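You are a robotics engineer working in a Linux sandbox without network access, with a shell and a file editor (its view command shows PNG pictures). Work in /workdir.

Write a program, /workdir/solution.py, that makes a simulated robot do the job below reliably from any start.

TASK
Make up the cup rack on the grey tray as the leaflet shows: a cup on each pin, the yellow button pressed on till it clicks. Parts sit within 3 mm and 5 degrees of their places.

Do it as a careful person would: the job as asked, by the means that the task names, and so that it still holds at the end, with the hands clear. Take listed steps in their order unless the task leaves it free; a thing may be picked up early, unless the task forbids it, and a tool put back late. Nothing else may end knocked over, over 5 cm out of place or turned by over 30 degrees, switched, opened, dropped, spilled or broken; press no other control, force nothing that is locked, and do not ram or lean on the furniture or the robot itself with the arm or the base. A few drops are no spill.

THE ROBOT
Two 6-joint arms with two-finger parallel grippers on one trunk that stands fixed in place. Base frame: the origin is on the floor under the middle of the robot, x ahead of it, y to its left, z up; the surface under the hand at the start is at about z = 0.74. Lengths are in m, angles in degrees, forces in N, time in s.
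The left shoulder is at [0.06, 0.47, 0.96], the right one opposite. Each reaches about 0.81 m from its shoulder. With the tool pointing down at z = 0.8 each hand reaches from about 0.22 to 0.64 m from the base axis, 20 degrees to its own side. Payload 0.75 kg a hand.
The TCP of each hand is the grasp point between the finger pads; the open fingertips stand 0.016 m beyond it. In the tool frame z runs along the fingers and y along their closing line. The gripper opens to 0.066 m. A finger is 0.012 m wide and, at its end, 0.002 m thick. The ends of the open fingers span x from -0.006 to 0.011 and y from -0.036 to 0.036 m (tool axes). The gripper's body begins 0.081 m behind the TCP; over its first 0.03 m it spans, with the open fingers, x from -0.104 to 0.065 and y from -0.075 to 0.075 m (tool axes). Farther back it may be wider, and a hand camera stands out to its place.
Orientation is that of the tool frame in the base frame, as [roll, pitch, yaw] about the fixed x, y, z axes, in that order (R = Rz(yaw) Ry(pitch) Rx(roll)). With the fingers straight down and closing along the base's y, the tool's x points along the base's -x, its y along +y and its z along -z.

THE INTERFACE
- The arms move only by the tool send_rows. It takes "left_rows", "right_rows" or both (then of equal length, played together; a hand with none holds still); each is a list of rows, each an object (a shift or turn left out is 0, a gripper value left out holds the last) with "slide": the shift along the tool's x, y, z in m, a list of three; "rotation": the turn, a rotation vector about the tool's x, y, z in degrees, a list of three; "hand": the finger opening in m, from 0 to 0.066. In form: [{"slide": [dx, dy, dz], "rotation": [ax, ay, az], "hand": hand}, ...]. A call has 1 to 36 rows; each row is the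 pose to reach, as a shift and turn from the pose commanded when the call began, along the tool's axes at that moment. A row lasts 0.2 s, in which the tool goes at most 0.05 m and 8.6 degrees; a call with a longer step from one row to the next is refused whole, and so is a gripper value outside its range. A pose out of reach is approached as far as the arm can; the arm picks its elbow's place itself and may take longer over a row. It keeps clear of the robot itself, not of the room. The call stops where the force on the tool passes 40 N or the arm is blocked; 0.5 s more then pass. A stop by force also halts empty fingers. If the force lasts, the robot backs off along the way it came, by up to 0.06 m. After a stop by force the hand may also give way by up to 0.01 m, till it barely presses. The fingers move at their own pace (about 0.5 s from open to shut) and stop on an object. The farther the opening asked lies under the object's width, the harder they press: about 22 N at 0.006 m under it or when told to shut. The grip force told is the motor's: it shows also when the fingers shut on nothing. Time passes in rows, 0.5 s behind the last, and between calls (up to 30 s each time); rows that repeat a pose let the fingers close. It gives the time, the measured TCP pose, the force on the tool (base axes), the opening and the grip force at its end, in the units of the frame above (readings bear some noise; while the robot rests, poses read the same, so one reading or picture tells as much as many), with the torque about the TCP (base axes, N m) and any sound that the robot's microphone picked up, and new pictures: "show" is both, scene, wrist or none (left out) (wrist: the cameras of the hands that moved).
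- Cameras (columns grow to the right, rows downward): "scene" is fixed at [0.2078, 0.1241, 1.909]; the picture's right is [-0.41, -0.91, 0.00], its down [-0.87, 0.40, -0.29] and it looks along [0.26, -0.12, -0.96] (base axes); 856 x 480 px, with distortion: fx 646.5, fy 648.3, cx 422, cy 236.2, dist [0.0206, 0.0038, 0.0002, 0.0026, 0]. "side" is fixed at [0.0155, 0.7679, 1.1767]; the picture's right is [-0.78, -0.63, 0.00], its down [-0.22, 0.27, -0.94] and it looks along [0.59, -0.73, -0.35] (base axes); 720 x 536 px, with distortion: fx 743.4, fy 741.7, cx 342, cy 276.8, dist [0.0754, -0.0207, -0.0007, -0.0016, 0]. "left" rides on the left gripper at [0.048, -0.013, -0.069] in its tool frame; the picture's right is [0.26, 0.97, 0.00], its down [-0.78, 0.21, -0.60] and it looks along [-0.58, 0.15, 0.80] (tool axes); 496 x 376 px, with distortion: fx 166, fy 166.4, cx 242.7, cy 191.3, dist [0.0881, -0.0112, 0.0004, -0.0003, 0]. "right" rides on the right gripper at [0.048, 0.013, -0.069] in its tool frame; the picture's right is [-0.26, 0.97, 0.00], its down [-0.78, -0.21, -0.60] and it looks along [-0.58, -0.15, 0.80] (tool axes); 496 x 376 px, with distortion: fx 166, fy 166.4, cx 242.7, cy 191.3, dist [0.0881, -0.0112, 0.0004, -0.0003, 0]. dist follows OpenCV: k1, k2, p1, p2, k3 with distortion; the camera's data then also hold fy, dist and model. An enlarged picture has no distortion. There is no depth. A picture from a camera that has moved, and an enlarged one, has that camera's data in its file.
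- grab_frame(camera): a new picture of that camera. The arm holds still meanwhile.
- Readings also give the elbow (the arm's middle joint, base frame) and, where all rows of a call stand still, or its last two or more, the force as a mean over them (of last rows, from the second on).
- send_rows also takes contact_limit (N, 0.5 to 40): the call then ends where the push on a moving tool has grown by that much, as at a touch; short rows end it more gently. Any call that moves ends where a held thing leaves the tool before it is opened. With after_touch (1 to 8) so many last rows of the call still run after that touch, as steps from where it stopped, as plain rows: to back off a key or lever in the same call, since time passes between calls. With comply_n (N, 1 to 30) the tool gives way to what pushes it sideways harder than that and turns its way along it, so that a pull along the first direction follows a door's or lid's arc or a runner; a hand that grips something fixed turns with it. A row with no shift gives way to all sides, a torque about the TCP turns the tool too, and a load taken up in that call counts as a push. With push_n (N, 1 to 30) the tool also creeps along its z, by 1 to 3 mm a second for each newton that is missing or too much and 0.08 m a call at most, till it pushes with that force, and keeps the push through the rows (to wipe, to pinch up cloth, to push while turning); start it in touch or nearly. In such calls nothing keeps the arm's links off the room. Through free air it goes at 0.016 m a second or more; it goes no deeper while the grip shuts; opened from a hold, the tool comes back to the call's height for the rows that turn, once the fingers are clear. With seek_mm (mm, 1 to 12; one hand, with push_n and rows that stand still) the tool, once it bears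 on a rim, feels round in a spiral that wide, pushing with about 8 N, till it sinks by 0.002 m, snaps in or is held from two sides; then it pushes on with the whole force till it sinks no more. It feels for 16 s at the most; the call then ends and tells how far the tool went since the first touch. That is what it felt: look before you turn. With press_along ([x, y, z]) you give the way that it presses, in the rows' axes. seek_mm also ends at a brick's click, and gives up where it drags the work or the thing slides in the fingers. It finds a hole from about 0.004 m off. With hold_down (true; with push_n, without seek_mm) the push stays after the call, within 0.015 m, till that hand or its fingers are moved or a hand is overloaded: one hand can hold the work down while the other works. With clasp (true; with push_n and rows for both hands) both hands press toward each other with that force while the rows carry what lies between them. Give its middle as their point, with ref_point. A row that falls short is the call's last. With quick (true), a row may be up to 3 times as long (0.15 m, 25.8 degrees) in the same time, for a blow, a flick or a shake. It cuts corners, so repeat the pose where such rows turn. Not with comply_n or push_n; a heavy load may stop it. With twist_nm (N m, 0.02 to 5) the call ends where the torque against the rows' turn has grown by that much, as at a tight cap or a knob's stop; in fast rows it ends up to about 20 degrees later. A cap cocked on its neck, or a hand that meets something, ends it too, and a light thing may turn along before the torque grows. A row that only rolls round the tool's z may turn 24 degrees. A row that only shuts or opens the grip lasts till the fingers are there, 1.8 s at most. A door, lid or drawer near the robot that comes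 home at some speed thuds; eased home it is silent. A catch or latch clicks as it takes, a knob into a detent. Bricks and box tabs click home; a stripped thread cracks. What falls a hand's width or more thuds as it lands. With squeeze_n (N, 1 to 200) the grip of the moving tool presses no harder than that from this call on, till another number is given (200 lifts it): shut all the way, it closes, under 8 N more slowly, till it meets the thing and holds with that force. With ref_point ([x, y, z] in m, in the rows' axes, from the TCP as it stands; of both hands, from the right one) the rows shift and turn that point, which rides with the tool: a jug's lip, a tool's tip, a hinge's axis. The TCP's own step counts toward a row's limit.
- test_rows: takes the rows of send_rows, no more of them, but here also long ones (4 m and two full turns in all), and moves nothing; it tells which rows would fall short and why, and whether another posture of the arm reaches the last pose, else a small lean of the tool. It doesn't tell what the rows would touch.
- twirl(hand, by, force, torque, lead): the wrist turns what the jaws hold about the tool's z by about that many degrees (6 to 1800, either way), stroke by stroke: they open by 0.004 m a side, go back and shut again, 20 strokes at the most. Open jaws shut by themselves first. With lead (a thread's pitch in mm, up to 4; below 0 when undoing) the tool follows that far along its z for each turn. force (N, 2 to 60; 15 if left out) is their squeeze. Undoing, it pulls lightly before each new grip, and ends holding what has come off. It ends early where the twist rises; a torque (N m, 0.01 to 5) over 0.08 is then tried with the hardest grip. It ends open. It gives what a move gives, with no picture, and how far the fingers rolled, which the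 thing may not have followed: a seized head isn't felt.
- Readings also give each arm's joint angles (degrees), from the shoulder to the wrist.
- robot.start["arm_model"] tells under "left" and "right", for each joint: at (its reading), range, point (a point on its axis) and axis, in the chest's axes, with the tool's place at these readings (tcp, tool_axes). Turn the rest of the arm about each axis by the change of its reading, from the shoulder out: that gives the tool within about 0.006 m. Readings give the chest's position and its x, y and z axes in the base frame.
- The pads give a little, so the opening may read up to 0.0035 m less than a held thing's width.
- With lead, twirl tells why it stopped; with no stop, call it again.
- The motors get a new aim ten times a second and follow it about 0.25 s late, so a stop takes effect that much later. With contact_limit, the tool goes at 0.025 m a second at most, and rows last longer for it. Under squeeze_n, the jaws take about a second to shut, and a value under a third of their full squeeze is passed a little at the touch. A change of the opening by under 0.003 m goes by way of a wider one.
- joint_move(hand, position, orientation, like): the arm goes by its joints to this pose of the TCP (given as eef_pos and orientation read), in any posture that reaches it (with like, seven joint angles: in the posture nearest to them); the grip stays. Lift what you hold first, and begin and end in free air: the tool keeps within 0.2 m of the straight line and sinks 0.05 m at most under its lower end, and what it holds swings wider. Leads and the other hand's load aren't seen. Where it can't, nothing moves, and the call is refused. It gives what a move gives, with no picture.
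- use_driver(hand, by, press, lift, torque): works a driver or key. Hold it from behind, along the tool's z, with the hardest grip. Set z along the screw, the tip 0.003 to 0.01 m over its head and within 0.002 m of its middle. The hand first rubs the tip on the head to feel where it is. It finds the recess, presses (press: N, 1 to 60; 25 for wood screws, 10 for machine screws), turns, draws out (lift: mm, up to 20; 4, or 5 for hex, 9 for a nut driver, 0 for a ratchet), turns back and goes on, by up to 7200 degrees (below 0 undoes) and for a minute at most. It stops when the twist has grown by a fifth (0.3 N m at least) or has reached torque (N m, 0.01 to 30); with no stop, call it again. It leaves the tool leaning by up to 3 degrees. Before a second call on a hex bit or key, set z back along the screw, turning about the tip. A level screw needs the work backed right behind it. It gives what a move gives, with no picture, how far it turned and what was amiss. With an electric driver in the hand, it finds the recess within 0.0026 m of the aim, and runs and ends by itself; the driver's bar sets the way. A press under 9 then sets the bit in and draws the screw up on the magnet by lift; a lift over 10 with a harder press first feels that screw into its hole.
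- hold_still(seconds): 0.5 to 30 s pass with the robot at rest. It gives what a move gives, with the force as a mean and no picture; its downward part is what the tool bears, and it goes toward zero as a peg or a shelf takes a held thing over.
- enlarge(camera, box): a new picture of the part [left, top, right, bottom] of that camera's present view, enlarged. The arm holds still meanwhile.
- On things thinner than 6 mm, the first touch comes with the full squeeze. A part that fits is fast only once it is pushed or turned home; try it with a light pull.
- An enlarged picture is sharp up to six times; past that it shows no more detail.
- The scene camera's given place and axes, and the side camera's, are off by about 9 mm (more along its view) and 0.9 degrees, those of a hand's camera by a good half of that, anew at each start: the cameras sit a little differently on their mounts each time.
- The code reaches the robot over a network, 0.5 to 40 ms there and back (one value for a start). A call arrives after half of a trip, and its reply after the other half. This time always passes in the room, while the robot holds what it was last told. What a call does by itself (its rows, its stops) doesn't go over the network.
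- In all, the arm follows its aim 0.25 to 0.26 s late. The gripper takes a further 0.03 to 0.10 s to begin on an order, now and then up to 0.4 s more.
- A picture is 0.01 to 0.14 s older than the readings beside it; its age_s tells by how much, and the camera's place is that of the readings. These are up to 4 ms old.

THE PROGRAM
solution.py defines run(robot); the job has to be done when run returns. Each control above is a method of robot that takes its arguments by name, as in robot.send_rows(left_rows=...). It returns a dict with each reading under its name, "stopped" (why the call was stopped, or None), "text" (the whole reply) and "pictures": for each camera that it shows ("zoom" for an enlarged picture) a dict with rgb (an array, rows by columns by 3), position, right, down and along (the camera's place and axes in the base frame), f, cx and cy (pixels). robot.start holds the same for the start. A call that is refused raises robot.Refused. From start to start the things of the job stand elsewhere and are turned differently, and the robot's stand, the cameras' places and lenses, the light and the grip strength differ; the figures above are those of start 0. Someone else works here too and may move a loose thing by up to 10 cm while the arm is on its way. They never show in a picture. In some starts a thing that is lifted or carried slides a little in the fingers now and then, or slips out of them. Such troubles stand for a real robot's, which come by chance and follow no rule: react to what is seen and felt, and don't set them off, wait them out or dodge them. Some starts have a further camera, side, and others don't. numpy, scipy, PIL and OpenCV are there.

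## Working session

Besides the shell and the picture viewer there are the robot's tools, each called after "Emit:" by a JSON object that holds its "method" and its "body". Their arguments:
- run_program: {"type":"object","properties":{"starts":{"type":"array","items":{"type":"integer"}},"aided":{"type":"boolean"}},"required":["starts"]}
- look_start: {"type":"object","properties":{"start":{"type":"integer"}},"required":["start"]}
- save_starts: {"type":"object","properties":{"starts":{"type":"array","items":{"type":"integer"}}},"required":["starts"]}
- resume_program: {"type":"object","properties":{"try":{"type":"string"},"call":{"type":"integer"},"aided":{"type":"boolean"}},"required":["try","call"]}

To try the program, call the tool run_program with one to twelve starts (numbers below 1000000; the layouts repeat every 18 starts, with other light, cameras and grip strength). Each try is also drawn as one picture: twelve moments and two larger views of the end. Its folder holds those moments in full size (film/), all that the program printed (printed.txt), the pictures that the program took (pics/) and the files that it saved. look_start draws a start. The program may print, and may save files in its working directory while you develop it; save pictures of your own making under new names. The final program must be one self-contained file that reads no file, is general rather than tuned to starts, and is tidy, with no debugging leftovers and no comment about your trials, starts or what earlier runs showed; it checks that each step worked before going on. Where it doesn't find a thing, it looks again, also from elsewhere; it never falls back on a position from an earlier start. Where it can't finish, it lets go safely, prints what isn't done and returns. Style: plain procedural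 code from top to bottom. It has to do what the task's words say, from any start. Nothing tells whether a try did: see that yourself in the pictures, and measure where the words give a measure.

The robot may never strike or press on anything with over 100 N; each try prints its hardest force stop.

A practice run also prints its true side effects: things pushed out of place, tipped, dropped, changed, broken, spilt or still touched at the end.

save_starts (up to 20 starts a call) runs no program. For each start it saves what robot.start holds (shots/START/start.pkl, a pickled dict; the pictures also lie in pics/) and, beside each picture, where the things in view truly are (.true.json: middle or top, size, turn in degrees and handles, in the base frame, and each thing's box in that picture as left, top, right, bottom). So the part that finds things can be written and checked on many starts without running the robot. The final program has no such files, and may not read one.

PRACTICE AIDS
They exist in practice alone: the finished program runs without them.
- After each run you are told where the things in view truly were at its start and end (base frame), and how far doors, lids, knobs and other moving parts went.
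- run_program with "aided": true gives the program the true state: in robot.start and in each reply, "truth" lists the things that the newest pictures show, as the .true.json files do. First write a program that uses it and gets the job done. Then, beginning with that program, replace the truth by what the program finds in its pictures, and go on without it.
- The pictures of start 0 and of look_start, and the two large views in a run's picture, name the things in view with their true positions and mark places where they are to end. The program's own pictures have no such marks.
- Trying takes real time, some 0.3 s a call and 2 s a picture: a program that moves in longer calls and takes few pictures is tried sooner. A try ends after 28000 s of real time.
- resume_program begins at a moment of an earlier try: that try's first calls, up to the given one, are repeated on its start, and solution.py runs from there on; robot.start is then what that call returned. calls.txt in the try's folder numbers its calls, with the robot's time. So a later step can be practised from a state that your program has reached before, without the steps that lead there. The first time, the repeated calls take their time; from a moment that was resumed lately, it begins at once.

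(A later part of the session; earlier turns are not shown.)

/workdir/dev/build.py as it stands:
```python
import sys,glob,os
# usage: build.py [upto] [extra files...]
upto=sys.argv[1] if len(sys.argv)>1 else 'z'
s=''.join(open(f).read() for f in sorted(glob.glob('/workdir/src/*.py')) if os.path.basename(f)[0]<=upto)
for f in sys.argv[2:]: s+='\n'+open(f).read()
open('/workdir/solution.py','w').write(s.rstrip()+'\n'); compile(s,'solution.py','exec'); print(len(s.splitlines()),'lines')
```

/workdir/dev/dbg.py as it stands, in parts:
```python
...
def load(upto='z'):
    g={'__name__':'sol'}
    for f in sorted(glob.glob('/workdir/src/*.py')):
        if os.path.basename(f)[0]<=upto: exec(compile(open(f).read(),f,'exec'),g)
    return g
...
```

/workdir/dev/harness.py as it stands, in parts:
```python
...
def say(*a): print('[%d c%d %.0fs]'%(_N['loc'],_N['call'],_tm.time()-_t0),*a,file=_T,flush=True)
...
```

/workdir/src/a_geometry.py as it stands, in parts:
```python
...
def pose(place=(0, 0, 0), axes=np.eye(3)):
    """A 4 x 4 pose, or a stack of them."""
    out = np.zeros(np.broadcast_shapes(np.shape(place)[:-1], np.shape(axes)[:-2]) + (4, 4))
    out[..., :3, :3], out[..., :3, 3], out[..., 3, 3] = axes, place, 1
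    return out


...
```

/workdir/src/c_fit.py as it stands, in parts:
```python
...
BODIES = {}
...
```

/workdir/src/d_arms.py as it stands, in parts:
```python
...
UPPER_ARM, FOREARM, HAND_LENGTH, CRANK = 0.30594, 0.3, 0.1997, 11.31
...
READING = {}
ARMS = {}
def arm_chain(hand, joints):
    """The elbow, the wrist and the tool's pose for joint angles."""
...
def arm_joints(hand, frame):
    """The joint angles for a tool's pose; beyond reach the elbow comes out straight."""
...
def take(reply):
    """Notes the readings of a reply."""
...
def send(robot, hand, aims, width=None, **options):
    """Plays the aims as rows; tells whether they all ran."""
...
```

Emit:
{"method": "run_program", "body": {"starts": [4,8,5,6,17], "aided": true}}

```text
start 4: the program ran to its end; ended at 201 s after 145 calls; force stops 0; side effects: none; picture: runs/012_start4/film.png
truly, at the start (base frame, m): rack bar middle [0.305, 0.052, 0.749], turned 103.0 degrees; mandrel pin middle [0.51, -0.319, 0.824], turned -74.0 degrees; trimmed cup middle [0.685, 0.372, 0.784], turned -50.0 degrees; mandrel pin middle [0.567, -0.302, 0.824], turned -74.0 degrees; trimmed cup middle [0.438, 0.199, 0.784], turned 63.0 degrees; mandrel pin middle [0.625, -0.286, 0.824], turned -74.0 degrees; trimmed cup middle [0.588, 0.365, 0.784], turned 115.0 degrees; mandrel pin middle [0.555, -0.368, 0.824], turned -74.0 degrees; trimmed cup middle [0.405, 0.351, 0.784], turned 168.0 degrees; mandrel pin middle [0.613, -0.352, 0.824], turned -74.0 degrees; trimmed cup middle [0.545, 0.263, 0.784], turned -152.0 degrees; lot button middle [0.331, -0.301, 0.748], turned 87.0 degrees; grey set-up tray middle [0.488, -0.04, 0.761], turned -90.0 degrees; core plate middle [0.443,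 -0.63, 0.749], turned -90.0 degrees; mould base middle [0.488, -0.88, 0.805], turned -90.0 degrees; stripper plate middle [0.538, -0.63, 0.745], turned -90.0 degrees
truly, at the end (base frame, m): rack bar middle [0.489, -0.039, 0.769], turned 90.0 degrees; mandrel pin middle [0.489, -0.18, 0.832], turned -59.0 degrees; trimmed cup middle [0.685, 0.372, 0.784], turned -50.0 degrees; mandrel pin middle [0.567, -0.302, 0.824], turned -74.0 degrees; trimmed cup middle [0.438, 0.199, 0.784], turned 63.0 degrees; mandrel pin middle [0.625, -0.286, 0.824], turned -74.0 degrees; trimmed cup middle [0.489, -0.11, 0.863], turned 150.0 degrees; mandrel pin middle [0.489, -0.109, 0.832], turned -25.0 degrees; trimmed cup middle [0.405, 0.351, 0.784], turned 168.0 degrees; mandrel pin middle [0.613, -0.352, 0.824], turned -74.0 degrees; trimmed cup middle [0.545, 0.263, 0.784], turned -152.0 degrees; lot button middle [0.442, 0.065, 0.766], turned 12.0 degrees; grey set-up tray middle [0.488, -0.04, 0.761], turned -90.0 degrees; leaflet middle [0.706, -0.012, 0.873], turned -93.0 degrees; brown mailer right front ear middle [0.376, 0.875, 0.741], turned to -0.0 degrees (shut 90.0, open 0.0); pin block middle [0.576, -0.331, 0.755], turned -74.0 degrees
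truly, parts that move: brown mailer right front ear turns from 90 (shut) to 0 (open) degrees: -0 at the start, -0 to -0 on the way, -0 at the end; brown mailer right inner wall turns from 90 (shut) to 0 (open) degrees: 0 at the start, 0 to 0 on the way, 0 at the end; brown mailer front wall turns from 90 (shut) to 0 (open) degrees: 0 at the start, 0 to 0 on the way, 0 at the end; brown mailer right wall top turns from 90 (shut) to 0 (open) degrees: 0 at the start, 0 to 0 on the way, 0 at the end

start 8: the program ran to its end; ended at 138 s after 103 calls; force stops 2, the hardest at 40 N; side effects: none; picture: runs/012_start8/film.png
truly, at the start (base frame, m): rack bar middle [0.641, 0.253, 0.749], turned 90.0 degrees; mandrel pin middle [0.395, -0.239, 0.824], turned -95.0 degrees; trimmed cup middle [0.495, 0.378, 0.784], turned -179.0 degrees; mandrel pin middle [0.455, -0.244, 0.824], turned -95.0 degrees; trimmed cup middle [0.426, 0.369, 0.784], turned -106.0 degrees; mandrel pin middle [0.515, -0.249, 0.824], turned -95.0 degrees; trimmed cup middle [0.318, -0.027, 0.784], turned 116.0 degrees; mandrel pin middle [0.42, -0.301, 0.824], turned -95.0 degrees; trimmed cup middle [0.631, 0.02, 0.784], turned -136.0 degrees; mandrel pin middle [0.48, -0.306, 0.824], turned -95.0 degrees; trimmed cup middle [0.339, 0.29, 0.784], turned -125.0 degrees; lot button middle [0.674, -0.173, 0.748], turned 61.0 degrees; pin block middle [0.452, -0.274, 0.755], turned -95.0 degrees; grey set-up tray middle [0.488, 0.01, 0.761], turned -90.0 degrees
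truly, at the end (base frame, m): rack bar middle [0.626, 0.262, 0.749], turned 90.0 degrees; mandrel pin middle [0.502, 0.023, 0.77], turned 7.0 degrees; trimmed cup middle [0.495, 0.378, 0.784], turned -179.0 degrees; mandrel pin middle [0.455, -0.244, 0.824], turned -95.0 degrees; trimmed cup middle [0.426, 0.369, 0.784], turned -106.0 degrees; mandrel pin middle [0.515, -0.249, 0.824], turned -95.0 degrees; trimmed cup middle [0.49, -0.072, 0.802], turned 101.0 degrees; mandrel pin middle [0.485, -0.201, 0.785], turned 28.0 degrees; trimmed cup middle [0.631, 0.02, 0.784], turned -136.0 degrees; mandrel pin middle [0.48, -0.306, 0.824], turned -95.0 degrees; trimmed cup middle [0.339, 0.29, 0.784], turned -125.0 degrees; lot button middle [0.674, -0.173, 0.748], turned 61.0 degrees; pin block middle [0.452, -0.274, 0.755], turned -95.0 degrees; grey set-up tray middle [0.488, 0.01, 0.761], turned -90.0 degrees; leaflet middle [0.816, 0.024, 0.873], turned -91.0 degrees; cavity plate middle [0.633, -0.58, 0.752], turned -90.0 degrees
truly, parts that move: brown mailer right front ear turns from 90 (shut) to 0 (open) degrees: -0 at the start, -0 to -0 on the way, -0 at the end

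start 5: the program ran to its end; ended at 229 s after 166 calls; force stops 1, the hardest at 40 N; side effects: none; picture: runs/012_start5/film.png
truly, at the start (base frame, m): rack bar middle [0.625, 0.072, 0.749], turned -92.0 degrees; mandrel pin middle [0.507, -0.23, 0.824], turned -121.0 degrees; trimmed cup middle [0.664, 0.358, 0.784], turned -37.0 degrees; mandrel pin middle [0.558, -0.261, 0.824], turned -121.0 degrees; trimmed cup middle [0.58, 0.426, 0.784], turned -80.0 degrees; mandrel pin middle [0.609, -0.292, 0.824], turned -121.0 degrees; trimmed cup middle [0.451, 0.327, 0.784], turned -86.0 degrees; mandrel pin middle [0.501, -0.296, 0.824], turned -121.0 degrees; trimmed cup middle [0.527, 0.329, 0.784], turned -174.0 degrees; mandrel pin middle [0.552, -0.328, 0.824], turned -121.0 degrees; trimmed cup middle [0.307, 0.366, 0.784], turned 175.0 degrees; lot button middle [0.383, -0.173, 0.748], turned -121.0 degrees; pin block middle [0.542, -0.287, 0.755], turned -121.0 degrees; grey set-up tray middle [0.488, 0.01, 0.761], turned -90.0 degrees
truly, at the end (base frame, m): rack bar middle [0.588, 0.188, 0.749], turned -87.0 degrees; mandrel pin middle [0.507, -0.23, 0.824], turned -121.0 degrees; trimmed cup middle [0.486, -0.062, 0.858], turned -81.0 degrees; mandrel pin middle [0.558, -0.261, 0.824], turned -121.0 degrees; trimmed cup middle [0.58, 0.426, 0.784], turned -80.0 degrees; mandrel pin middle [0.609, -0.292, 0.824], turned -121.0 degrees; trimmed cup middle [0.451, 0.327, 0.784], turned -86.0 degrees; mandrel pin middle [0.487, -0.131, 0.831], turned -105.0 degrees; trimmed cup middle [0.527, 0.33, 0.784], turned -171.0 degrees; mandrel pin middle [0.484, -0.062, 0.827], turned -72.0 degrees; trimmed cup middle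 [0.307, 0.366, 0.784], turned 175.0 degrees; lot button middle [0.441, 0.114, 0.766], turned -50.0 degrees; grey set-up tray middle [0.487, 0.009, 0.761], turned -90.0 degrees; leaflet middle [0.802, -0.004, 0.873], turned -84.0 degrees; pin block middle [0.542, -0.287, 0.755], turned -121.0 degrees; brown mailer right front ear middle [0.376, 0.925, 0.741], turned to -0.0 degrees (shut 90.0, open 0.0)
truly, parts that move: brown mailer right front ear turns from 90 (shut) to 0 (open) degrees: -0 at the start, -0 to -0 on the way, -0 at the end

start 6: the program ran to its end; ended at 179 s after 149 calls; force stops 2, the hardest at 40 N; side effects: none; picture: runs/012_start6/film.png
truly, at the start (base frame, m): rack bar middle [0.668, -0.135, 0.749], turned -96.0 degrees; mandrel pin middle [0.533, -0.407, 0.824], turned -62.0 degrees; trimmed cup middle [0.365, -0.056, 0.784], turned 116.0 degrees; mandrel pin middle [0.586, -0.379, 0.824], turned -62.0 degrees; trimmed cup middle [0.46, 0.304, 0.784], turned -116.0 degrees; mandrel pin middle [0.639, -0.351, 0.824], turned -62.0 degrees; trimmed cup middle [0.474, 0.202, 0.784], turned -106.0 degrees; mandrel pin middle [0.587, -0.446, 0.824], turned -62.0 degrees; trimmed cup middle [0.561, 0.235, 0.784], turned -85.0 degrees; mandrel pin middle [0.64, -0.418, 0.824], turned -62.0 degrees; trimmed cup middle [0.343, 0.07, 0.784], turned 67.0 degrees; lot button middle [0.439, -0.327, 0.748], turned 140.0 degrees; pin block middle [0.6, -0.405, 0.755], turned -62.0 degrees; grey set-up tray middle [0.538, -0.09, 0.761], turned -90.0 degrees; core plate middle [0.493, -0.68, 0.749], turned -90.0 degrees; stripper plate middle [0.588, -0.68, 0.745], turned -90.0 degrees
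truly, at the end (base frame, m): rack bar middle [0.659, -0.138, 0.749], turned -104.0 degrees; mandrel pin middle [0.54, -0.23, 0.831], turned -43.0 degrees; trimmed cup middle [0.365, -0.056, 0.784], turned 116.0 degrees; mandrel pin middle [0.586, -0.379, 0.824], turned -62.0 degrees; trimmed cup middle [0.46, 0.304, 0.784], turned -116.0 degrees; mandrel pin middle [0.639, -0.351, 0.824], turned -62.0 degrees; trimmed cup middle [0.474, 0.202, 0.784], turned -106.0 degrees; mandrel pin middle [0.537, -0.159, 0.827], turned -52.0 degrees; trimmed cup middle [0.561, 0.235, 0.784], turned -85.0 degrees; mandrel pin middle [0.64, -0.418, 0.824], turned -62.0 degrees; trimmed cup middle [0.538, -0.16, 0.858], turned 37.0 degrees; lot button middle [0.492, 0.015, 0.766], turned -167.0 degrees; grey set-up tray middle [0.538, -0.09, 0.761], turned -90.0 degrees; leaflet middle [0.838, 0.039, 0.873], turned -86.0 degrees; brown mailer right front ear middle [0.426, 0.825, 0.741], turned to -0.0 degrees (shut 90.0, open 0.0); pin block middle [0.6, -0.405, 0.755], turned -62.0 degrees
truly, parts that move: brown mailer right front ear turns from 90 (shut) to 0 (open) degrees: -0 at the start, -0 to -0 on the way, -0 at the end

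start 17: the program ran to its end; ended at 140 s after 95 calls; force stops 2, the hardest at 40 N; side effects: none; picture: runs/012_start17/film.png
truly, at the start (base frame, m): rack bar middle [0.695, 0.19, 0.749], turned -85.0 degrees; mandrel pin middle [0.469, -0.093, 0.824], turned -87.0 degrees; trimmed cup middle [0.639, 0.517, 0.784], turned 20.0 degrees; mandrel pin middle [0.529, -0.09, 0.824], turned -87.0 degrees; trimmed cup middle [0.521, 0.525, 0.784], turned 48.0 degrees; mandrel pin middle [0.589, -0.088, 0.824], turned -87.0 degrees; trimmed cup middle [0.373, 0.131, 0.784], turned 52.0 degrees; mandrel pin middle [0.502, -0.152, 0.824], turned -87.0 degrees; trimmed cup middle [0.278, 0.284, 0.784], turned -21.0 degrees; mandrel pin middle [0.562, -0.149, 0.824], turned -87.0 degrees; trimmed cup middle [0.641, 0.427, 0.784], turned -13.0 degrees; lot button middle [0.523, -0.278, 0.748], turned 7.0 degrees; mould base middle [0.538, -0.68, 0.805], turned -90.0 degrees; riser block middle [0.498, -0.855, 0.762], turned -90.0 degrees; core plate middle [0.493, -0.43, 0.749], turned -90.0 degrees; grey set-up tray middle [0.538, 0.16, 0.761], turned -90.0 degrees
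truly, at the end (base frame, m): rack bar middle [0.671, 0.207, 0.749], turned -75.0 degrees; mandrel pin middle [0.541, 0.09, 0.827], turned -72.0 degrees; trimmed cup middle [0.639, 0.517, 0.784], turned 20.0 degrees; mandrel pin middle [0.529, -0.09, 0.824], turned -87.0 degrees; trimmed cup middle [0.521, 0.525, 0.784], turned 48.0 degrees; mandrel pin middle [0.589, -0.088, 0.824], turned -87.0 degrees; trimmed cup middle [0.373, 0.131, 0.784], turned 52.0 degrees; mandrel pin middle [0.54, 0.019, 0.831], turned -98.0 degrees; trimmed cup middle [0.278, 0.284, 0.784], turned -21.0 degrees; mandrel pin middle [0.562, -0.149, 0.824], turned -87.0 degrees; trimmed cup middle [0.641, 0.427, 0.784], turned -13.0 degrees; lot button middle [0.523, -0.278, 0.748], turned 7.0 degrees; grey set-up tray middle [0.538, 0.16, 0.761], turned -90.0 degrees; green sample cup middle [0.552, 0.897, 0.764], turned -91.0 degrees; cup rest middle [0.553, 0.9, 0.745], turned 0.0 degrees; leaflet middle [0.865, 0.175, 0.873], turned -93.0 degrees
```

```bash
cd /workdir; for s in 8 5 6 17; do echo == $s; grep -B5 -A1 "stopped in" runs/012_start$s/trace.txt | cut -c1-215 | head -22; done
```

```text
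== 8
[5 c5 23s]       err [ 0.7  0.8 -0. ] dq [ 0.7  0.1 -0.1  0.3 -1.   2.7] q [-12.  61.  46. -25.  65.  89.] way [-1  1 -1  1 -1 -1]
[6 c6 24s]   locate left 0.76 step [ 0.9  0.2 -3.5 -0.2  0.4  0. ] sd [1.1 1.1 0.5 0.3 0.1 0.2] bar:182/0.8 pin3:57/0.8 cup4:40/0.6 pin5:47/0.8 button:7/0.7 tray:14/0.7 block:10/0.7
[6 c7 25s]     send_rows l {'n': 3} t19 [644.  260.5 773.7] F [-17.2, 5.1, 3.2] w56.0 0.0   
[6 c7 25s]       err [1.  0.1 0.5] dq [-0.2  2.7 -7.   2.4  4.1  0.1] q [-13.  63.  43. -25.  65.  89.] way [-1  1 -1 -1 -1 -1]
[6 c8 26s]     send_rows l {'n': 2} t20 [644.5 260.2 773.7] F [8.1, -0.2, 4.1] w40.3 29.0   
[6 c9 30s]     send_rows l {'n': 11} t23 [638.2 261.  782.7] F [-0.7, 0.3, -2.2] w40.1 28.9 stopped in row 9 (left hand): the force on the tool passed its limit at 40   
[6 c9 30s]       err [ -7.    1.7 -22.9] dq [-0.5 24.2 -5.6  2.   3.5 -6. ] q [-13.  63.  43. -25.  68.  87.] way [0 0 0 0 0 0]
[6 c9 30s] lifted [-0.3  1.5 -0.2 -0.2  0.   0.1]
[7 c10 31s]   locate bar 0.82 step [ 0.9  0.4  0.1  0.  -0.1 -0.1] sd [0.4 0.7 0.4 0.2 1.1 0.1] bar:167/0.8
[7 c11 33s]     send_rows l {'n': 36} t24 [631.1 265.3 781.1] F [2.0, -0.8, -2.8] w40.1 29.1 stopped in row 5 (left hand): the force on the tool passed its limit at 40   
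[7 c11 33s]       err [139.7 249.6 -54.2] dq [ 290.6  109.3 -114.8  -43.7  134.9  278.1] q [-13.  63.  42. -24.  71.  85.] way [0 0 0 0 0 0]
== 5
[10 c20 54s]     send_rows l {'n': 2} t41 [601.6 187.1 763.8] F [-6.1, 2.0, 4.0] w40.0 33.0   
[10 c21 59s]     send_rows l {'n': 11} t44 [598.6 185.6 790.3] F [3.1, -0.7, -3.0] w40.0 33.2   
[10 c21 59s]       err [-3.4 -1.9 -5.3] dq [-0.5  2.7  6.9 -8.7 -4.   0.7] q [-20.  60.  47. -28.  67.  78.] way [-1  1  1 -1 -1  1]
[10 c21 59s] lifted [-0.7 -0.2 -0.9  0.3 -0.1  0.5]
[11 c22 60s]   locate bar 0.84 step [-0.5 -0.4  0.2 -0.2 -0.3 -0.1] sd [0.3 0.2 0.2 0.2 1.  0.1] bar:160/0.9
[11 c23 62s]     send_rows l {'n': 36} t46 [592.4 190.3 797.4] F [0.6, -1.1, -2.4] w40.0 32.5 stopped in row 6 (left hand): the force on the tool passed its limit at 40   
[11 c23 62s]       err [103.2 173.7 -28.4] dq [201.2  51.  -48.6 -25.2  94.1 132.5] q [-20.  60.  46. -26.  71.  75.] way [0 0 0 0 0 0]
== 6
[8 c20 44s]       err [-0.2 -1.6 -0.4] dq [-0.8 -1.   1.8 -2.7  0.7 -1.1] q [ 20.  65.  44.  36.  48. -78.] way [ 1  1 -1 -1  1  1]
[9 c21 46s]   locate right 0.78 step [-0.1  0.3 -0.   0.  -0.  -0.1] sd [1.  0.7 0.7 0.4 0.2 0.4] bar:189/0.8 tray:13/0.7
[9 c22 46s]     send_rows r {'n': 3} t39 [ 660.9 -149.8  770.9] F [-16.8, -7.0, 3.6] w55.9 0.1   
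[9 c22 46s]       err [ 0.8 -0.3  0.2] dq [ -0.4   4.3 -10.2  -4.5   7.2   3.1] q [ 21.  68.  40.  35.  49. -76.] way [ 1  1 -1 -1  1  1]
[9 c23 48s]     send_rows r {'n': 2} t40 [ 661.7 -149.6  770.9] F [12.1, 4.0, 3.0] w41.4 27.5   
[9 c24 51s]     send_rows r {'n': 13} t42 [ 658.1 -150.9  778.5] F [-6.2, -2.6, -1.4] w39.8 28.3 stopped in row 9 (right hand): the force on the tool passed its limit at 40  
[9 c24 51s]       err [ -4.   -2.1 -24.5] dq [ -0.   29.1 -16.7  -4.3   5.5   4.4] q [ 21.  67.  39.  34.  52. -74.] way [0 0 0 0 0 0]
[9 c24 51s] lifted [-0.2 -1.6  0.3 -0.1 -0.2 -0. ]
[10 c25 52s]   locate bar 0.69 step [ 1.9 -1.  -1.5  0.3 -1.5 -3.7] sd [0.2 0.3 0.2 0.2 0.9 0.2] bar:156/0.7
[10 c26 55s]     send_rows r {'n': 36} t44 [ 657.8 -152.1  776. ] F [-7.6, -2.7, 1.3] w39.8 27.8 stopped in row 4 (right hand): the force on the tool passed its limit at 40  
[10 c26 55s]       err [119.  -52.4 -58.6] dq [ -79.3  218.7 -321.7  -77.3   51.3  146.5] q [ 20.  67.  40.  35.  51. -75.] way [0 0 0 0 0 0]
== 17
[7 c17 41s]       err [-0.1  0.5 -0.7] dq [-0.4  2.9 -6.5  6.7  5.6 -7.1] q [-15.  66.  42. -33.  57.  75.] way [-1  1 -1  1  1 -1]
[8 c18 42s]   locate left 0.78 step [-0.1 -0.3 -0.3 -0.   0.  -0.1] sd [1.  0.8 0.7 0.5 0.2 0.4] bar:193/0.8 tray:14/0.8
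[8 c19 43s]     send_rows l {'n': 3} t33 [664.8 211.5 761.5] F [-17.5, 5.4, 4.2] w56.0 0.1   
[8 c19 43s]       err [ 0.2  0.4 -0.1] dq [ 1.   2.4 -4.4 -1.4  3.9 -0.8] q [-15.  68.  38. -33.  57.  75.] way [-1  1 -1 -1  1 -1]
[8 c20 44s]     send_rows l {'n': 2} t34 [665.  211.7 761.7] F [5.5, 0.2, 2.4] w40.9 26.6   
[8 c21 46s]     send_rows l {'n': 13} t35 [665.6 211.4 762.1] F [-6.6, 1.4, 0.8] w40.6 27.0 stopped in row 5 (left hand): the force on the tool passed its limit at 40   
[8 c21 46s]       err [  0.6  -0.3 -31.6] dq [ -0.8  35.3  -9.5  -7.7 -23.2  11.5] q [-15.  68.  39. -33.  57.  74.] way [0 0 0 0 0 0]
[8 c21 46s] lifted [ 0.4  0.6 -0.3  0.1 -0.2 -0.2]
[9 c22 48s]   locate bar 0.80 step [-0.2  0.1  0.1 -0.1 -0.1  0.4] sd [0.2 0.2 0.2 0.2 0.6 0.2] bar:189/0.8
[9 c23 50s]     send_rows l {'n': 36} t37 [666.8 212.5 762.2] F [-3.5, 0.6, 0.5] w40.6 27.3 stopped in row 4 (left hand): the force on the tool passed its limit at 40   
[9 c23 50s]       err [133.5  48.  -61.3] dq [  72.   259.2 -393.9   84.1   57.5 -179.1] q [-15.  68.  39. -33.  56.  74.] way [0 0 0 0 0 0]
```

```bash
cd /workdir && cat > dev/x3.py <<'E'
def jac(h,q):
    T=arm_chain(h,q+0.01*np.eye(7,6))[2]; J=np.zeros((6,6))
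    for k in range(6):
        J[:3,k]=(T[k,:3,3]-T[6,:3,3])/np.radians(.01); J[3:,k]=Rotation.from_matrix(T[k,:3,:3]@T[6,:3,:3].T).as_rotvec()/np.radians(.01)
    return J
def run(robot):
    import pickle
    np.set_printoptions(precision=2)
    h='left'; READING.update(robot.start); F=pickle.load(open('/workdir/runs/012_start8/end.pkl','rb')); BODIES.update(F[0]); ARMS.update(F[1])
    qa=[f for f in F[2] if f[0]==h and not f[6]][3][4]; arm=ARMS[h]; arm['aim']=arm_chain(h,qa)[2]; take(robot.start); say(qa,arm['joints'])
    def step(d2,d3,n=1):
        a=arm_joints(h,arm['aim']); top=a+[0,d2,d3,0,0,0]; ax=arm['aim'][:3,:3]; b=arm_joints(h,pose(arm_chain(h,top)[1]+HAND_LENGTH*ax[:,2],ax))
        q0=arm['joints']; ok=send(robot,h,arm_chain(h,np.linspace(a,b,n+1)[1:])[2]); q=arm['joints']; w=np.r_[READING[h+'_wrist_force'],READING[h+'_wrist_torque']]
        print('d',d2,d3,n,'OK ' if ok else 'STOP '+READING['stopped'][11:17],'q',q[1:3],'mv',(q-q0)[[1,2,4]],'aim-q',(arm_joints(h,arm['aim'])-q)[[1,2,4]],'tau',jac(h,q).T@w,'F',w[:3],'z%.0f'%(READING[h+'_eef_pos'][2]*1e3))
    for k in range(3): step(-.5,-.5)
    for k in range(8): step(-.5,-.1)
    for k in range(3): step(0,-.5)
    for k in range(3): step(-.5,0)
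    for k in range(5): step(.5,0)
    for k in range(5): step(0,.5)
    for k in range(5): step(-.5,0)
    step(-1,-2,2); step(-2,-.2,8); step(-2,-.2,4); step(-2,-.2,2)
    step(2.5,1,3); step(.5,3,6); step(.5,3,3); step(-3,3,12); step(-3,3,6); step(-3,3,3)
E
python3 dev/build.py h dev/x3.py dev/harness.py
```

```text
1323 lines
```

Emit:
{"method": "resume_program", "body": {"try": "runs/012_start8", "call": 8}}

```text
start 8: the program ran to its end; ended at 59 s after 42 calls; force stops 1, the hardest at 40 N; side effects: mk bar is still touched; picture: runs/013_start8/film.png
truly, at the start (base frame, m): rack bar middle [0.641, 0.253, 0.749], turned 90.0 degrees; mandrel pin middle [0.395, -0.239, 0.824], turned -95.0 degrees; trimmed cup middle [0.495, 0.378, 0.784], turned -179.0 degrees; mandrel pin middle [0.455, -0.244, 0.824], turned -95.0 degrees; trimmed cup middle [0.426, 0.369, 0.784], turned -106.0 degrees; mandrel pin middle [0.515, -0.249, 0.824], turned -95.0 degrees; trimmed cup middle [0.318, -0.027, 0.784], turned 116.0 degrees; mandrel pin middle [0.42, -0.301, 0.824], turned -95.0 degrees; trimmed cup middle [0.631, 0.02, 0.784], turned -136.0 degrees; mandrel pin middle [0.48, -0.306, 0.824], turned -95.0 degrees; trimmed cup middle [0.339, 0.29, 0.784], turned -125.0 degrees; lot button middle [0.674, -0.173, 0.748], turned 61.0 degrees; pin block middle [0.452, -0.274, 0.755], turned -95.0 degrees; grey set-up tray middle [0.488, 0.01, 0.761], turned -90.0 degrees
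truly, at the end (base frame, m): rack bar middle [0.591, 0.268, 0.801], turned 91.0 degrees; mandrel pin middle [0.395, -0.239, 0.824], turned -95.0 degrees; trimmed cup middle [0.495, 0.378, 0.784], turned -179.0 degrees; mandrel pin middle [0.455, -0.244, 0.824], turned -95.0 degrees; trimmed cup middle [0.426, 0.369, 0.784], turned -106.0 degrees; mandrel pin middle [0.515, -0.249, 0.824], turned -95.0 degrees; trimmed cup middle [0.318, -0.027, 0.784], turned 116.0 degrees; mandrel pin middle [0.42, -0.301, 0.824], turned -95.0 degrees; trimmed cup middle [0.631, 0.02, 0.784], turned -136.0 degrees; mandrel pin middle [0.48, -0.306, 0.824], turned -95.0 degrees; trimmed cup middle [0.339, 0.29, 0.784], turned -125.0 degrees; lot button middle [0.674, -0.173, 0.748], turned 61.0 degrees; grey set-up tray middle [0.488, 0.01, 0.761], turned -90.0 degrees; leaflet middle [0.816, 0.024, 0.873], turned -91.0 degrees
z774
d 0 0.5 1 OK  q [64.16 41.27] mv [-0.09  0.23 -0.33] aim-q [ 0.29  0.78 -0.38] tau [ 0.74 -4.73 -4.78 -0.33 -2.84  0.  ] F [13.7 -3.7  3.5] z774
d 0 0.5 1 OK  q [64.   41.59] mv [-0.16  0.32 -0.25] aim-q [ 0.45  0.96 -0.58] tau [ 1.38 -4.84 -4.15 -0.09 -2.06 -0.02] F [10.2 -1.3  5. ] z774
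d -0.5 0 1 OK  q [63.98 41.61] mv [-0.02  0.02  0.01] aim-q [-0.04  0.94 -0.13] tau [ 1.28 -3.29 -3.93  0.01 -2.78  0.05] F [12.6 -2.4  1.2] z774
d -0.5 0 1 OK  q [63.94 41.68] mv [-0.04  0.07 -0.02] aim-q [-0.49  0.87  0.35] tau [ 1.06 -1.11 -3.46  0.04 -3.52  0.05] F [15.7 -4.  -3.7] z774
d -0.5 0 1 OK  q [63.77 41.95] mv [-0.16  0.27  0.37] aim-q [-0.83  0.6   0.43] tau [ 0.28  1.42 -1.9   0.13 -3.05  0.1 ] F [14.1 -4.6 -7.3] z774
d -0.5 0 1 OK  q [63.58 42.33] mv [-0.19  0.38  0.25] aim-q [-1.14  0.22  0.64] tau [ 1.86  0.75 -3.49  0.09 -4.54  0.06] F [21.2 -4.5 -8.5] z774
d -0.5 0 1 OK  q [63.54 42.3 ] mv [-0.05 -0.03  0.8 ] aim-q [-1.59  0.25  0.29] tau [ 1.47  1.69 -2.93  0.02 -4.4   0.09] F [20.6 -4.9 -9.9] z774
d -1 -2 2 OK  q [63.16 41.44] mv [-0.38 -0.86  2.87] aim-q [-2.21 -0.89  0.17] tau [ 0.26  7.2   3.2   0.89 -0.53  0.07] F [  2.   -0.2 -13. ] z782
d -2 -0.2 8 OK  q [61.02 41.08] mv [-2.14 -0.36  1.85] aim-q [-2.07 -0.74  0.33] tau [ 1.82  4.46 -0.41  0.72 -3.21  0.05] F [ 15.3  -2.3 -11.8] z806
d -2 -0.2 4 OK  q [58.83 40.75] mv [-2.19 -0.33  1.9 ] aim-q [-1.88 -0.6   0.45] tau [ 1.73  2.7  -2.85  0.32 -5.05  0.1 ] F [ 24.2  -5.6 -10.3] z830
d -2 -0.2 2 OK  q [56.68 41.09] mv [-2.15  0.34  1.9 ] aim-q [-1.73 -1.14  0.58] tau [ 1.28  4.82 -0.25  0.62 -3.25  0.1 ] F [ 15.7  -3.3 -11.4] z850
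d 2.5 1 3 OK  q [57.51 41.19] mv [ 0.83  0.11 -2.57] aim-q [-0.07 -0.24 -0.07] tau [-0.27  2.52  1.45  0.22  0.24 -0.1 ] F [-0.4 -0.4 -3.9] z841
d 0.5 3 6 OK  q [57.57 44.61] mv [ 0.06  3.41 -3.52] aim-q [ 0.38 -0.66  0.24] tau [-0.01  1.69  0.46  0.13 -0.4  -0.12] F [ 2.7 -1.1 -3.2] z823
d 0.5 3 3 OK  q [58.35 47.02] mv [ 0.78  2.41 -2.93] aim-q [ 0.09 -0.07 -0.03] tau [ 0.39  1.57  0.48  0.21 -0.32 -0.12] F [ 2.1 -0.2 -3. ] z803
d -3 3 12 OK  q [57.61 49.82] mv [-0.74  2.8  -0.06] aim-q [-2.16  0.13  0.03] tau [ 1.79  3.08 -2.92  0.36 -4.66 -0.05] F [ 23.1  -5.2 -11.9] z796
d -3 3 6 OK  q [54.42 53.09] mv [-3.19  3.28 -0.09] aim-q [-1.97 -0.15  0.12] tau [ 1.34  3.55 -2.36  0.33 -4.19 -0.08] F [ 20.6  -5.2 -11.6] z811
d -3 3 3 OK  q [51.2  56.49] mv [-3.22  3.39 -0.24] aim-q [-1.75 -0.54  0.36] tau [ 1.61  3.54 -2.47  0.35 -4.15 -0.08] F [ 20.7  -4.7 -11.1] z826
```

```bash
cd /workdir && cat runs/013_start8/printed.txt | cut -c1-200 | head -28; head -3 runs/013_start8/trace.txt
```

```text
d -0.5 -0.5 1 OK  q [63.22 43.63] mv [-0.12  0.19 -0.03] aim-q [-0.95 -0.13  0.35] tau [0.17 2.05 1.76 0.39 0.81 0.12] F [-4.   1.9 -2.2] z774
d -0.5 -0.5 1 OK  q [63.28 43.41] mv [ 0.05 -0.21  0.95] aim-q [-1.5  -0.42  0.31] tau [0.12 3.36 2.18 0.43 0.56 0.09] F [-2.8  1.3 -4.8] z774
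d -0.5 -0.5 1 OK  q [63.33 43.14] mv [ 0.05 -0.28  1.14] aim-q [-2.05 -0.64  0.08] tau [0.42 5.5  3.91 0.77 1.27 0.01] F [-6.1  2.9 -7.2] z774
d -0.5 -0.1 1 OK  q [63.18 43.21] mv [-0.15  0.07  0.61] aim-q [-2.4  -0.81  0.02] tau [-0.52  6.95  4.62  0.77  1.29  0.06] F [-6.3  1.4 -9.7] z775
d -0.5 -0.1 1 OK  q [63.12 42.3 ] mv [-0.06 -0.91  1.17] aim-q [-2.85 -0.01 -0.6 ] tau [-0.49  6.49  4.4   0.73  1.34  0.06] F [-6.3  1.5 -8.9] z780
d -0.5 -0.1 1 OK  q [63.07 42.38] mv [-0.05  0.07  0.3 ] aim-q [-3.3  -0.18 -0.36] tau [ 0.3   6.37  1.77  0.62 -1.57  0.06] F [  8.3  -2.4 -13.2] z780
d -0.5 -0.1 1 OK  q [62.9  41.89] mv [-0.18 -0.49  0.98] aim-q [-3.62  0.21 -0.78] tau [ 0.72  6.96  3.04  0.97 -0.53  0.06] F [  3.    0.2 -12.5] z784
d -0.5 -0.1 1 OK  q [62.57 42.2 ] mv [-0.33  0.32  0.12] aim-q [-3.8  -0.2  -0.36] tau [ 1.21  6.36  1.44  0.86 -2.01  0.06] F [ 10.4  -1.6 -13.7] z786
d -0.5 -0.1 1 OK  q [62.59 42.07] mv [ 0.02 -0.13  0.46] aim-q [-4.31 -0.18 -0.27] tau [ 2.41  5.8  -1.86  0.78 -5.46  0.09] F [ 27.7  -5.7 -17.9] z786
d -0.5 -0.1 1 OK  q [62.55 42.06] mv [-0.04 -0.01  0.74] aim-q [-4.77 -0.27 -0.47] tau [ 1.24  7.89  0.89  0.92 -3.5   0.07] F [ 17.8  -4.2 -18.5] z786
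d -0.5 -0.1 1 OK  q [62.52 41.78] mv [-0.03 -0.29  0.65] aim-q [-5.24 -0.08 -0.57] tau [ 1.87  8.2   0.19  1.04 -4.54  0.08] F [ 22.8  -4.9 -20.5] z788
d 0 -0.5 1 OK  q [62.41 41.19] mv [-0.11 -0.58  0.47] aim-q [-5.13  0.01 -0.58] tau [ 1.71  8.12  0.78  1.04 -3.84  0.11] F [ 19.4  -3.9 -19.2] z792
d 0 -0.5 1 OK  q [62.39 41.04] mv [-0.01 -0.15  0.31] aim-q [-5.12 -0.34 -0.42] tau [ 2.04  8.5   0.62  1.15 -4.29  0.07] F [ 21.6  -4.2 -20.4] z793
d 0 -0.5 1 OK  q [62.44 40.07] mv [ 0.05 -0.97  0.69] aim-q [-5.16  0.13 -0.66] tau [ 1.7   7.75 -0.36  0.91 -5.01  0.11] F [ 25.5  -6.1 -20. ] z798
d -0.5 0 1 OK  q [62.35 40.2 ] mv [-0.09  0.13  0.29] aim-q [-5.58  0.   -0.49] tau [ 2.59  7.15 -0.76  1.08 -5.19  0.09] F [ 26.   -4.8 -19.2] z798
d -0.5 0 1 STOP row 1  q [62.44 40.05] mv [ 0.09 -0.15  0.57] aim-q [0. 0. 0.] tau [-0.74  2.97  2.35  0.14  0.99 -0.09] F [-5.2  0.4 -3.6] z797
d -0.5 0 1 OK  q [62.57 40.21] mv [0.12 0.16 0.38] aim-q [-0.62 -0.16  0.08] tau [ 0.7   1.85 -0.84  0.14 -2.14 -0.04] F [10.2 -2.6 -6.1] z795
d 0.5 0 1 OK  q [62.54 40.49] mv [-0.03  0.28 -0.34] aim-q [-0.1  -0.45 -0.04] tau [ 0.23  2.58  1.79  0.34  0.61 -0.07] F [-2.3  1.2 -3.4] z794
d 0.5 0 1 OK  q [62.7  40.32] mv [ 0.15 -0.17 -0.38] aim-q [ 0.25 -0.28 -0.12] tau [-0.19  1.98  1.46  0.09  0.58 -0.15] F [-2.2  0.3 -2.4] z793
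d 0.5 0 1 OK  q [63.63 40.43] mv [ 0.93  0.1  -0.25] aim-q [-0.18 -0.38 -0.33] tau [-1.44  4.64  5.41  0.39  3.68 -0.13] F [-17.5   3.7  -2.2] z783
d 0.5 0 1 OK  q [63.92 40.36] mv [ 0.29 -0.07 -0.59] aim-q [ 0.02 -0.31 -0.19] tau [-1.04  3.09  2.74  0.21  1.47 -0.1 ] F [-6.6  0.5 -2.9] z780
d 0.5 0 1 OK  q [64.15 40.62] mv [ 0.23  0.26 -0.69] aim-q [ 0.29 -0.57  0.04] tau [-0.45  2.45  2.67  0.22  1.71 -0.1 ] F [-8.   2.  -1.4] z776
d 0 0.5 1 OK  q [64.32 40.43] mv [ 0.17 -0.19 -0.3 ] aim-q [ 0.12  0.12 -0.12] tau [ 0.11  0.95  0.27  0.04 -0.22 -0.07] F [ 1.5 -0.4 -1.9] z776
d 0 0.5 1 OK  q [64.22 40.82] mv [-0.11  0.39 -0.43] aim-q [ 0.23  0.23 -0.14] tau [ 0.4  -0.71 -0.29  0.14  0.06 -0.08] F [0.  0.6 1.4] z775
d 0 0.5 1 OK  q [64.25 41.04] mv [ 0.03  0.22 -0.34] aim-q [ 0.2   0.51 -0.25] tau [ 0.86 -3.12 -3.34 -0.02 -2.08  0.03] F [10.4 -2.2  2. ] z774
d 0 0.5 1 OK  q [64.16 41.27] mv [-0.09  0.23 -0.33] aim-q [ 0.29  0.78 -0.38] tau [ 0.74 -4.73 -4.78 -0.33 -2.84  0.  ] F [13.7 -3.7  3.5] z774
d 0 0.5 1 OK  q [64.   41.59] mv [-0.16  0.32 -0.25] aim-q [ 0.45  0.96 -0.58] tau [ 1.38 -4.84 -4.15 -0.09 -2.06 -0.02] F [10.2 -1.3  5. ] z774
d -0.5 0 1 OK  q [63.98 41.61] mv [-0.02  0.02  0.01] aim-q [-0.04  0.94 -0.13] tau [ 1.28 -3.29 -3.93  0.01 -2.78  0.05] F [12.6 -2.4  1.2] z774
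[0 c0 13s] [-12.73  62.77  44.   -24.88  64.32  88.09] [-12.56  63.34  43.44 -25.48  64.91  88.42]
[0 c1 14s]     send_rows l {'n': 1} t21 [644.1 260.1 773.8] F [-4.0, 1.9, -2.2] w40.3 28.8   
[0 c2 15s]     send_rows l {'n': 1} t22 [641.7 260.6 773.9] F [-2.8, 1.3, -4.8] w40.3 29.2   
```

```bash
cd /workdir && sed -n '4,19p' runs/013_start8/trace.txt | cut -c1-250; ls runs/013_start8 runs/013_start8/film
```

```text
[0 c3 16s]     send_rows l {'n': 1} t23 [638.8 261.2 774.1] F [-6.1, 2.9, -7.2] w40.1 29.4   
[0 c4 16s]     send_rows l {'n': 1} t23 [637. 262. 775.] F [-6.3, 1.4, -9.7] w40.1 29.0   
[0 c5 17s]     send_rows l {'n': 1} t24 [637.2 261.6 780.1] F [-6.3, 1.5, -8.9] w40.1 28.7   
[0 c6 18s]     send_rows l {'n': 1} t25 [636. 262. 780.] F [8.3, -2.4, -13.2] w40.1 29.0   
[0 c7 18s]     send_rows l {'n': 1} t26 [635.4 262.2 784.1] F [3.0, 0.2, -12.5] w40.1 28.6   
[0 c8 20s]     send_rows l {'n': 1} t26 [634.5 262.2 785.8] F [10.4, -1.6, -13.7] w40.1 29.0   
[0 c9 21s]     send_rows l {'n': 1} t27 [633.4 262.4 786.1] F [27.7, -5.7, -17.9] w40.1 28.6   
[0 c10 21s]     send_rows l {'n': 1} t28 [631.1 263.  786.4] F [17.8, -4.2, -18.5] w40.1 28.9   
[0 c11 22s]     send_rows l {'n': 1} t28 [630.2 263.2 788. ] F [22.8, -4.9, -20.5] w40.1 29.1   
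[0 c12 23s]     send_rows l {'n': 1} t29 [631.4 262.8 792.1] F [19.4, -3.9, -19.2] w40.1 29.1   
[0 c13 23s]     send_rows l {'n': 1} t30 [631.  262.7 793. ] F [21.6, -4.2, -20.4] w40.1 29.3   
[0 c14 24s]     send_rows l {'n': 1} t31 [632.7 262.5 797.5] F [25.5, -6.1, -20.0] w40.1 28.7   
[0 c15 25s]     send_rows l {'n': 1} t31 [631.4 262.8 797.6] F [26.0, -4.8, -19.2] w40.1 29.6   
[0 c16 26s]     send_rows l {'n': 1} t32 [629.7 262.7 797.3] F [-5.2, 0.4, -3.6] w40.1 29.2 stopped in row 1 (left hand): the force on the tool passed its limit at 40   
[0 c17 27s]     send_rows l {'n': 1} t33 [627.4 263.4 795. ] F [10.2, -2.6, -6.1] w40.1 29.0   
[0 c18 27s]     send_rows l {'n': 1} t34 [627.4 263.4 793.8] F [-2.3, 1.2, -3.4] w40.1 28.7   
runs/013_start8:
calls.txt
end.pkl
film
film.png
ov
printed.txt
solution.py
states.pkl
trace.txt

runs/013_start8/film:
00_0s.png
01_9s.png
02_15s.png
03_20s.png
04_26s.png
05_31s.png
06_36s.png
07_41s.png
08_47s.png
09_52s.png
10_58s.png
11_59s.png
```

View /workdir/runs/013_start8/film.png

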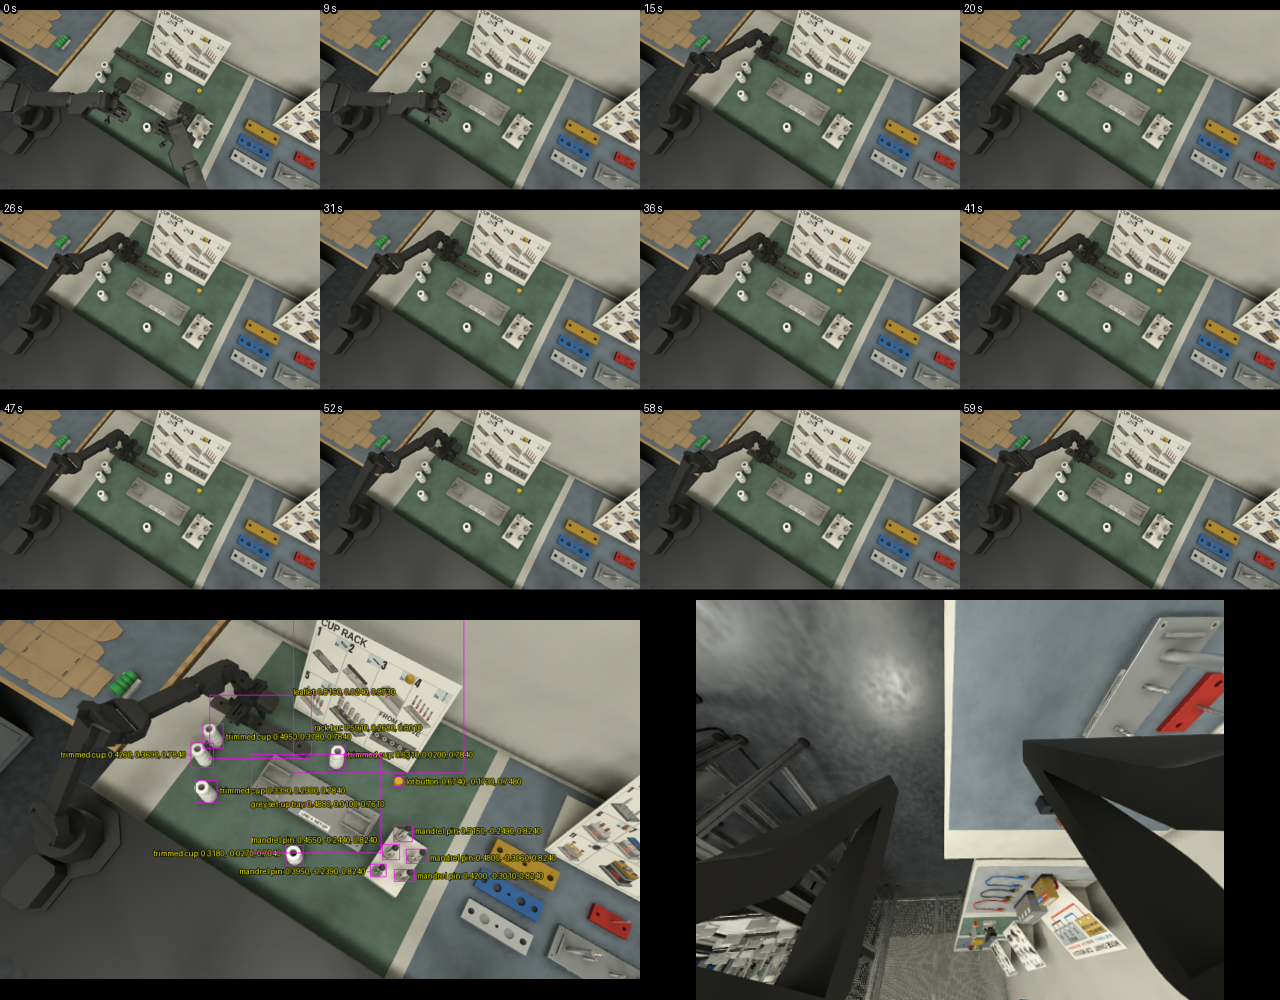

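View /workdir/runs/013_start8/film/05_31s.png

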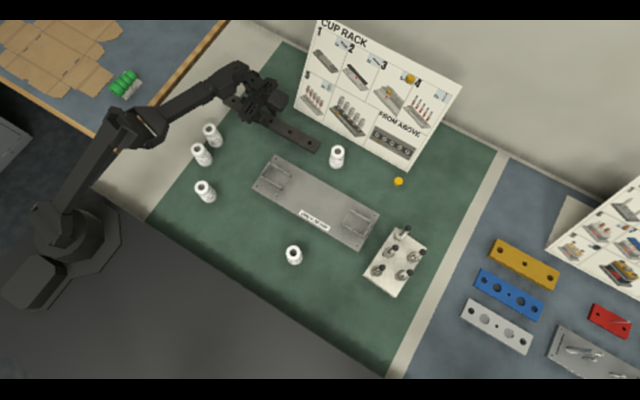

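```bash
cd /workdir && cat > dev/x3.py <<'E'
def run(robot):
    import pickle
    np.set_printoptions(precision=1)
    h='left'; READING.update(robot.start); F=pickle.load(open('/workdir/runs/012_start8/end.pkl','rb')); BODIES.update(F[0]); ARMS.update(F[1])
    qa=[f for f in F[2] if f[0]==h and not f[6]][3][4]; arm=ARMS[h]; arm['aim']=arm_chain(h,qa)[2]; take(robot.start); Q=arm['joints']; Z=READING[h+'_eef_pos'][2]
    def off(a,d2,d3):
        ax=arm_chain(h,a)[2][:3,:3]; return arm_joints(h,pose(arm_chain(h,a+[0,d2,d3,0,0,0])[1]+HAND_LENGTH*ax[:,2],ax))
    def play(legs,tag):
        a=arm_joints(h,arm['aim']); p=a; A=[]
        for d2,d3,n in legs: b=off(a,d2,d3); A+=list(np.linspace(p,b,n+1)[1:]); p=b
        ok=send(robot,h,arm_chain(h,np.array(A+A[-1:]))[2]); q=arm['joints']
        print(tag,legs,'OK ' if ok else 'STOP '+READING['stopped'][11:17],'q',q[1:3],'aim-q',(arm_joints(h,arm['aim'])-q)[[1,2,4]],'F',READING[h+'_wrist_force'],'z%.0f'%((READING[h+'_eef_pos'][2]-Z)*1e3))
    def settle():
        for k in range(5):
            a=arm_joints(h,arm['aim']); d=Q-arm['joints']
            if k and abs(d[1])<.5 and abs(d[2])<1.2: break
            b=a+d*.85+[0,.5*(k==0),0,0,0,0]; send(robot,h,arm_chain(h,np.linspace(a,b,7)[1:])[2])
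        a=arm_joints(h,arm['aim']); send(robot,h,arm_chain(h,np.array([off(a,.6,0)]*2))[2]); robot.hold_still(seconds=2)
        print('   settled',arm['joints']-Q,'z%.0f'%((READING[h+'_eef_pos'][2]-Z)*1e3),READING[h+'_wrist_force'])
    for rep in range(2):
        for tag,legs in (('fast',[(-6,-2,2)]),('mid',[(-6,-2,4)]),('slow',[(-6,-2,12)]),('drag',[(-2,2,2),(-4,4,2),(-7,2,3)]),('elbowfirst',[(-1,-3,2),(-6,-3,3)]),('fastpure',[(-6,1,2)]),('dither',[(-3,-1,1),(-2,-2,1),(-4.5,-1,1),(-3.5,-2.5,1),(-6,-1.5,1)])):
            play(legs,tag); settle()
E
python3 dev/build.py h dev/x3.py dev/harness.py
```

```text
1322 lines
```

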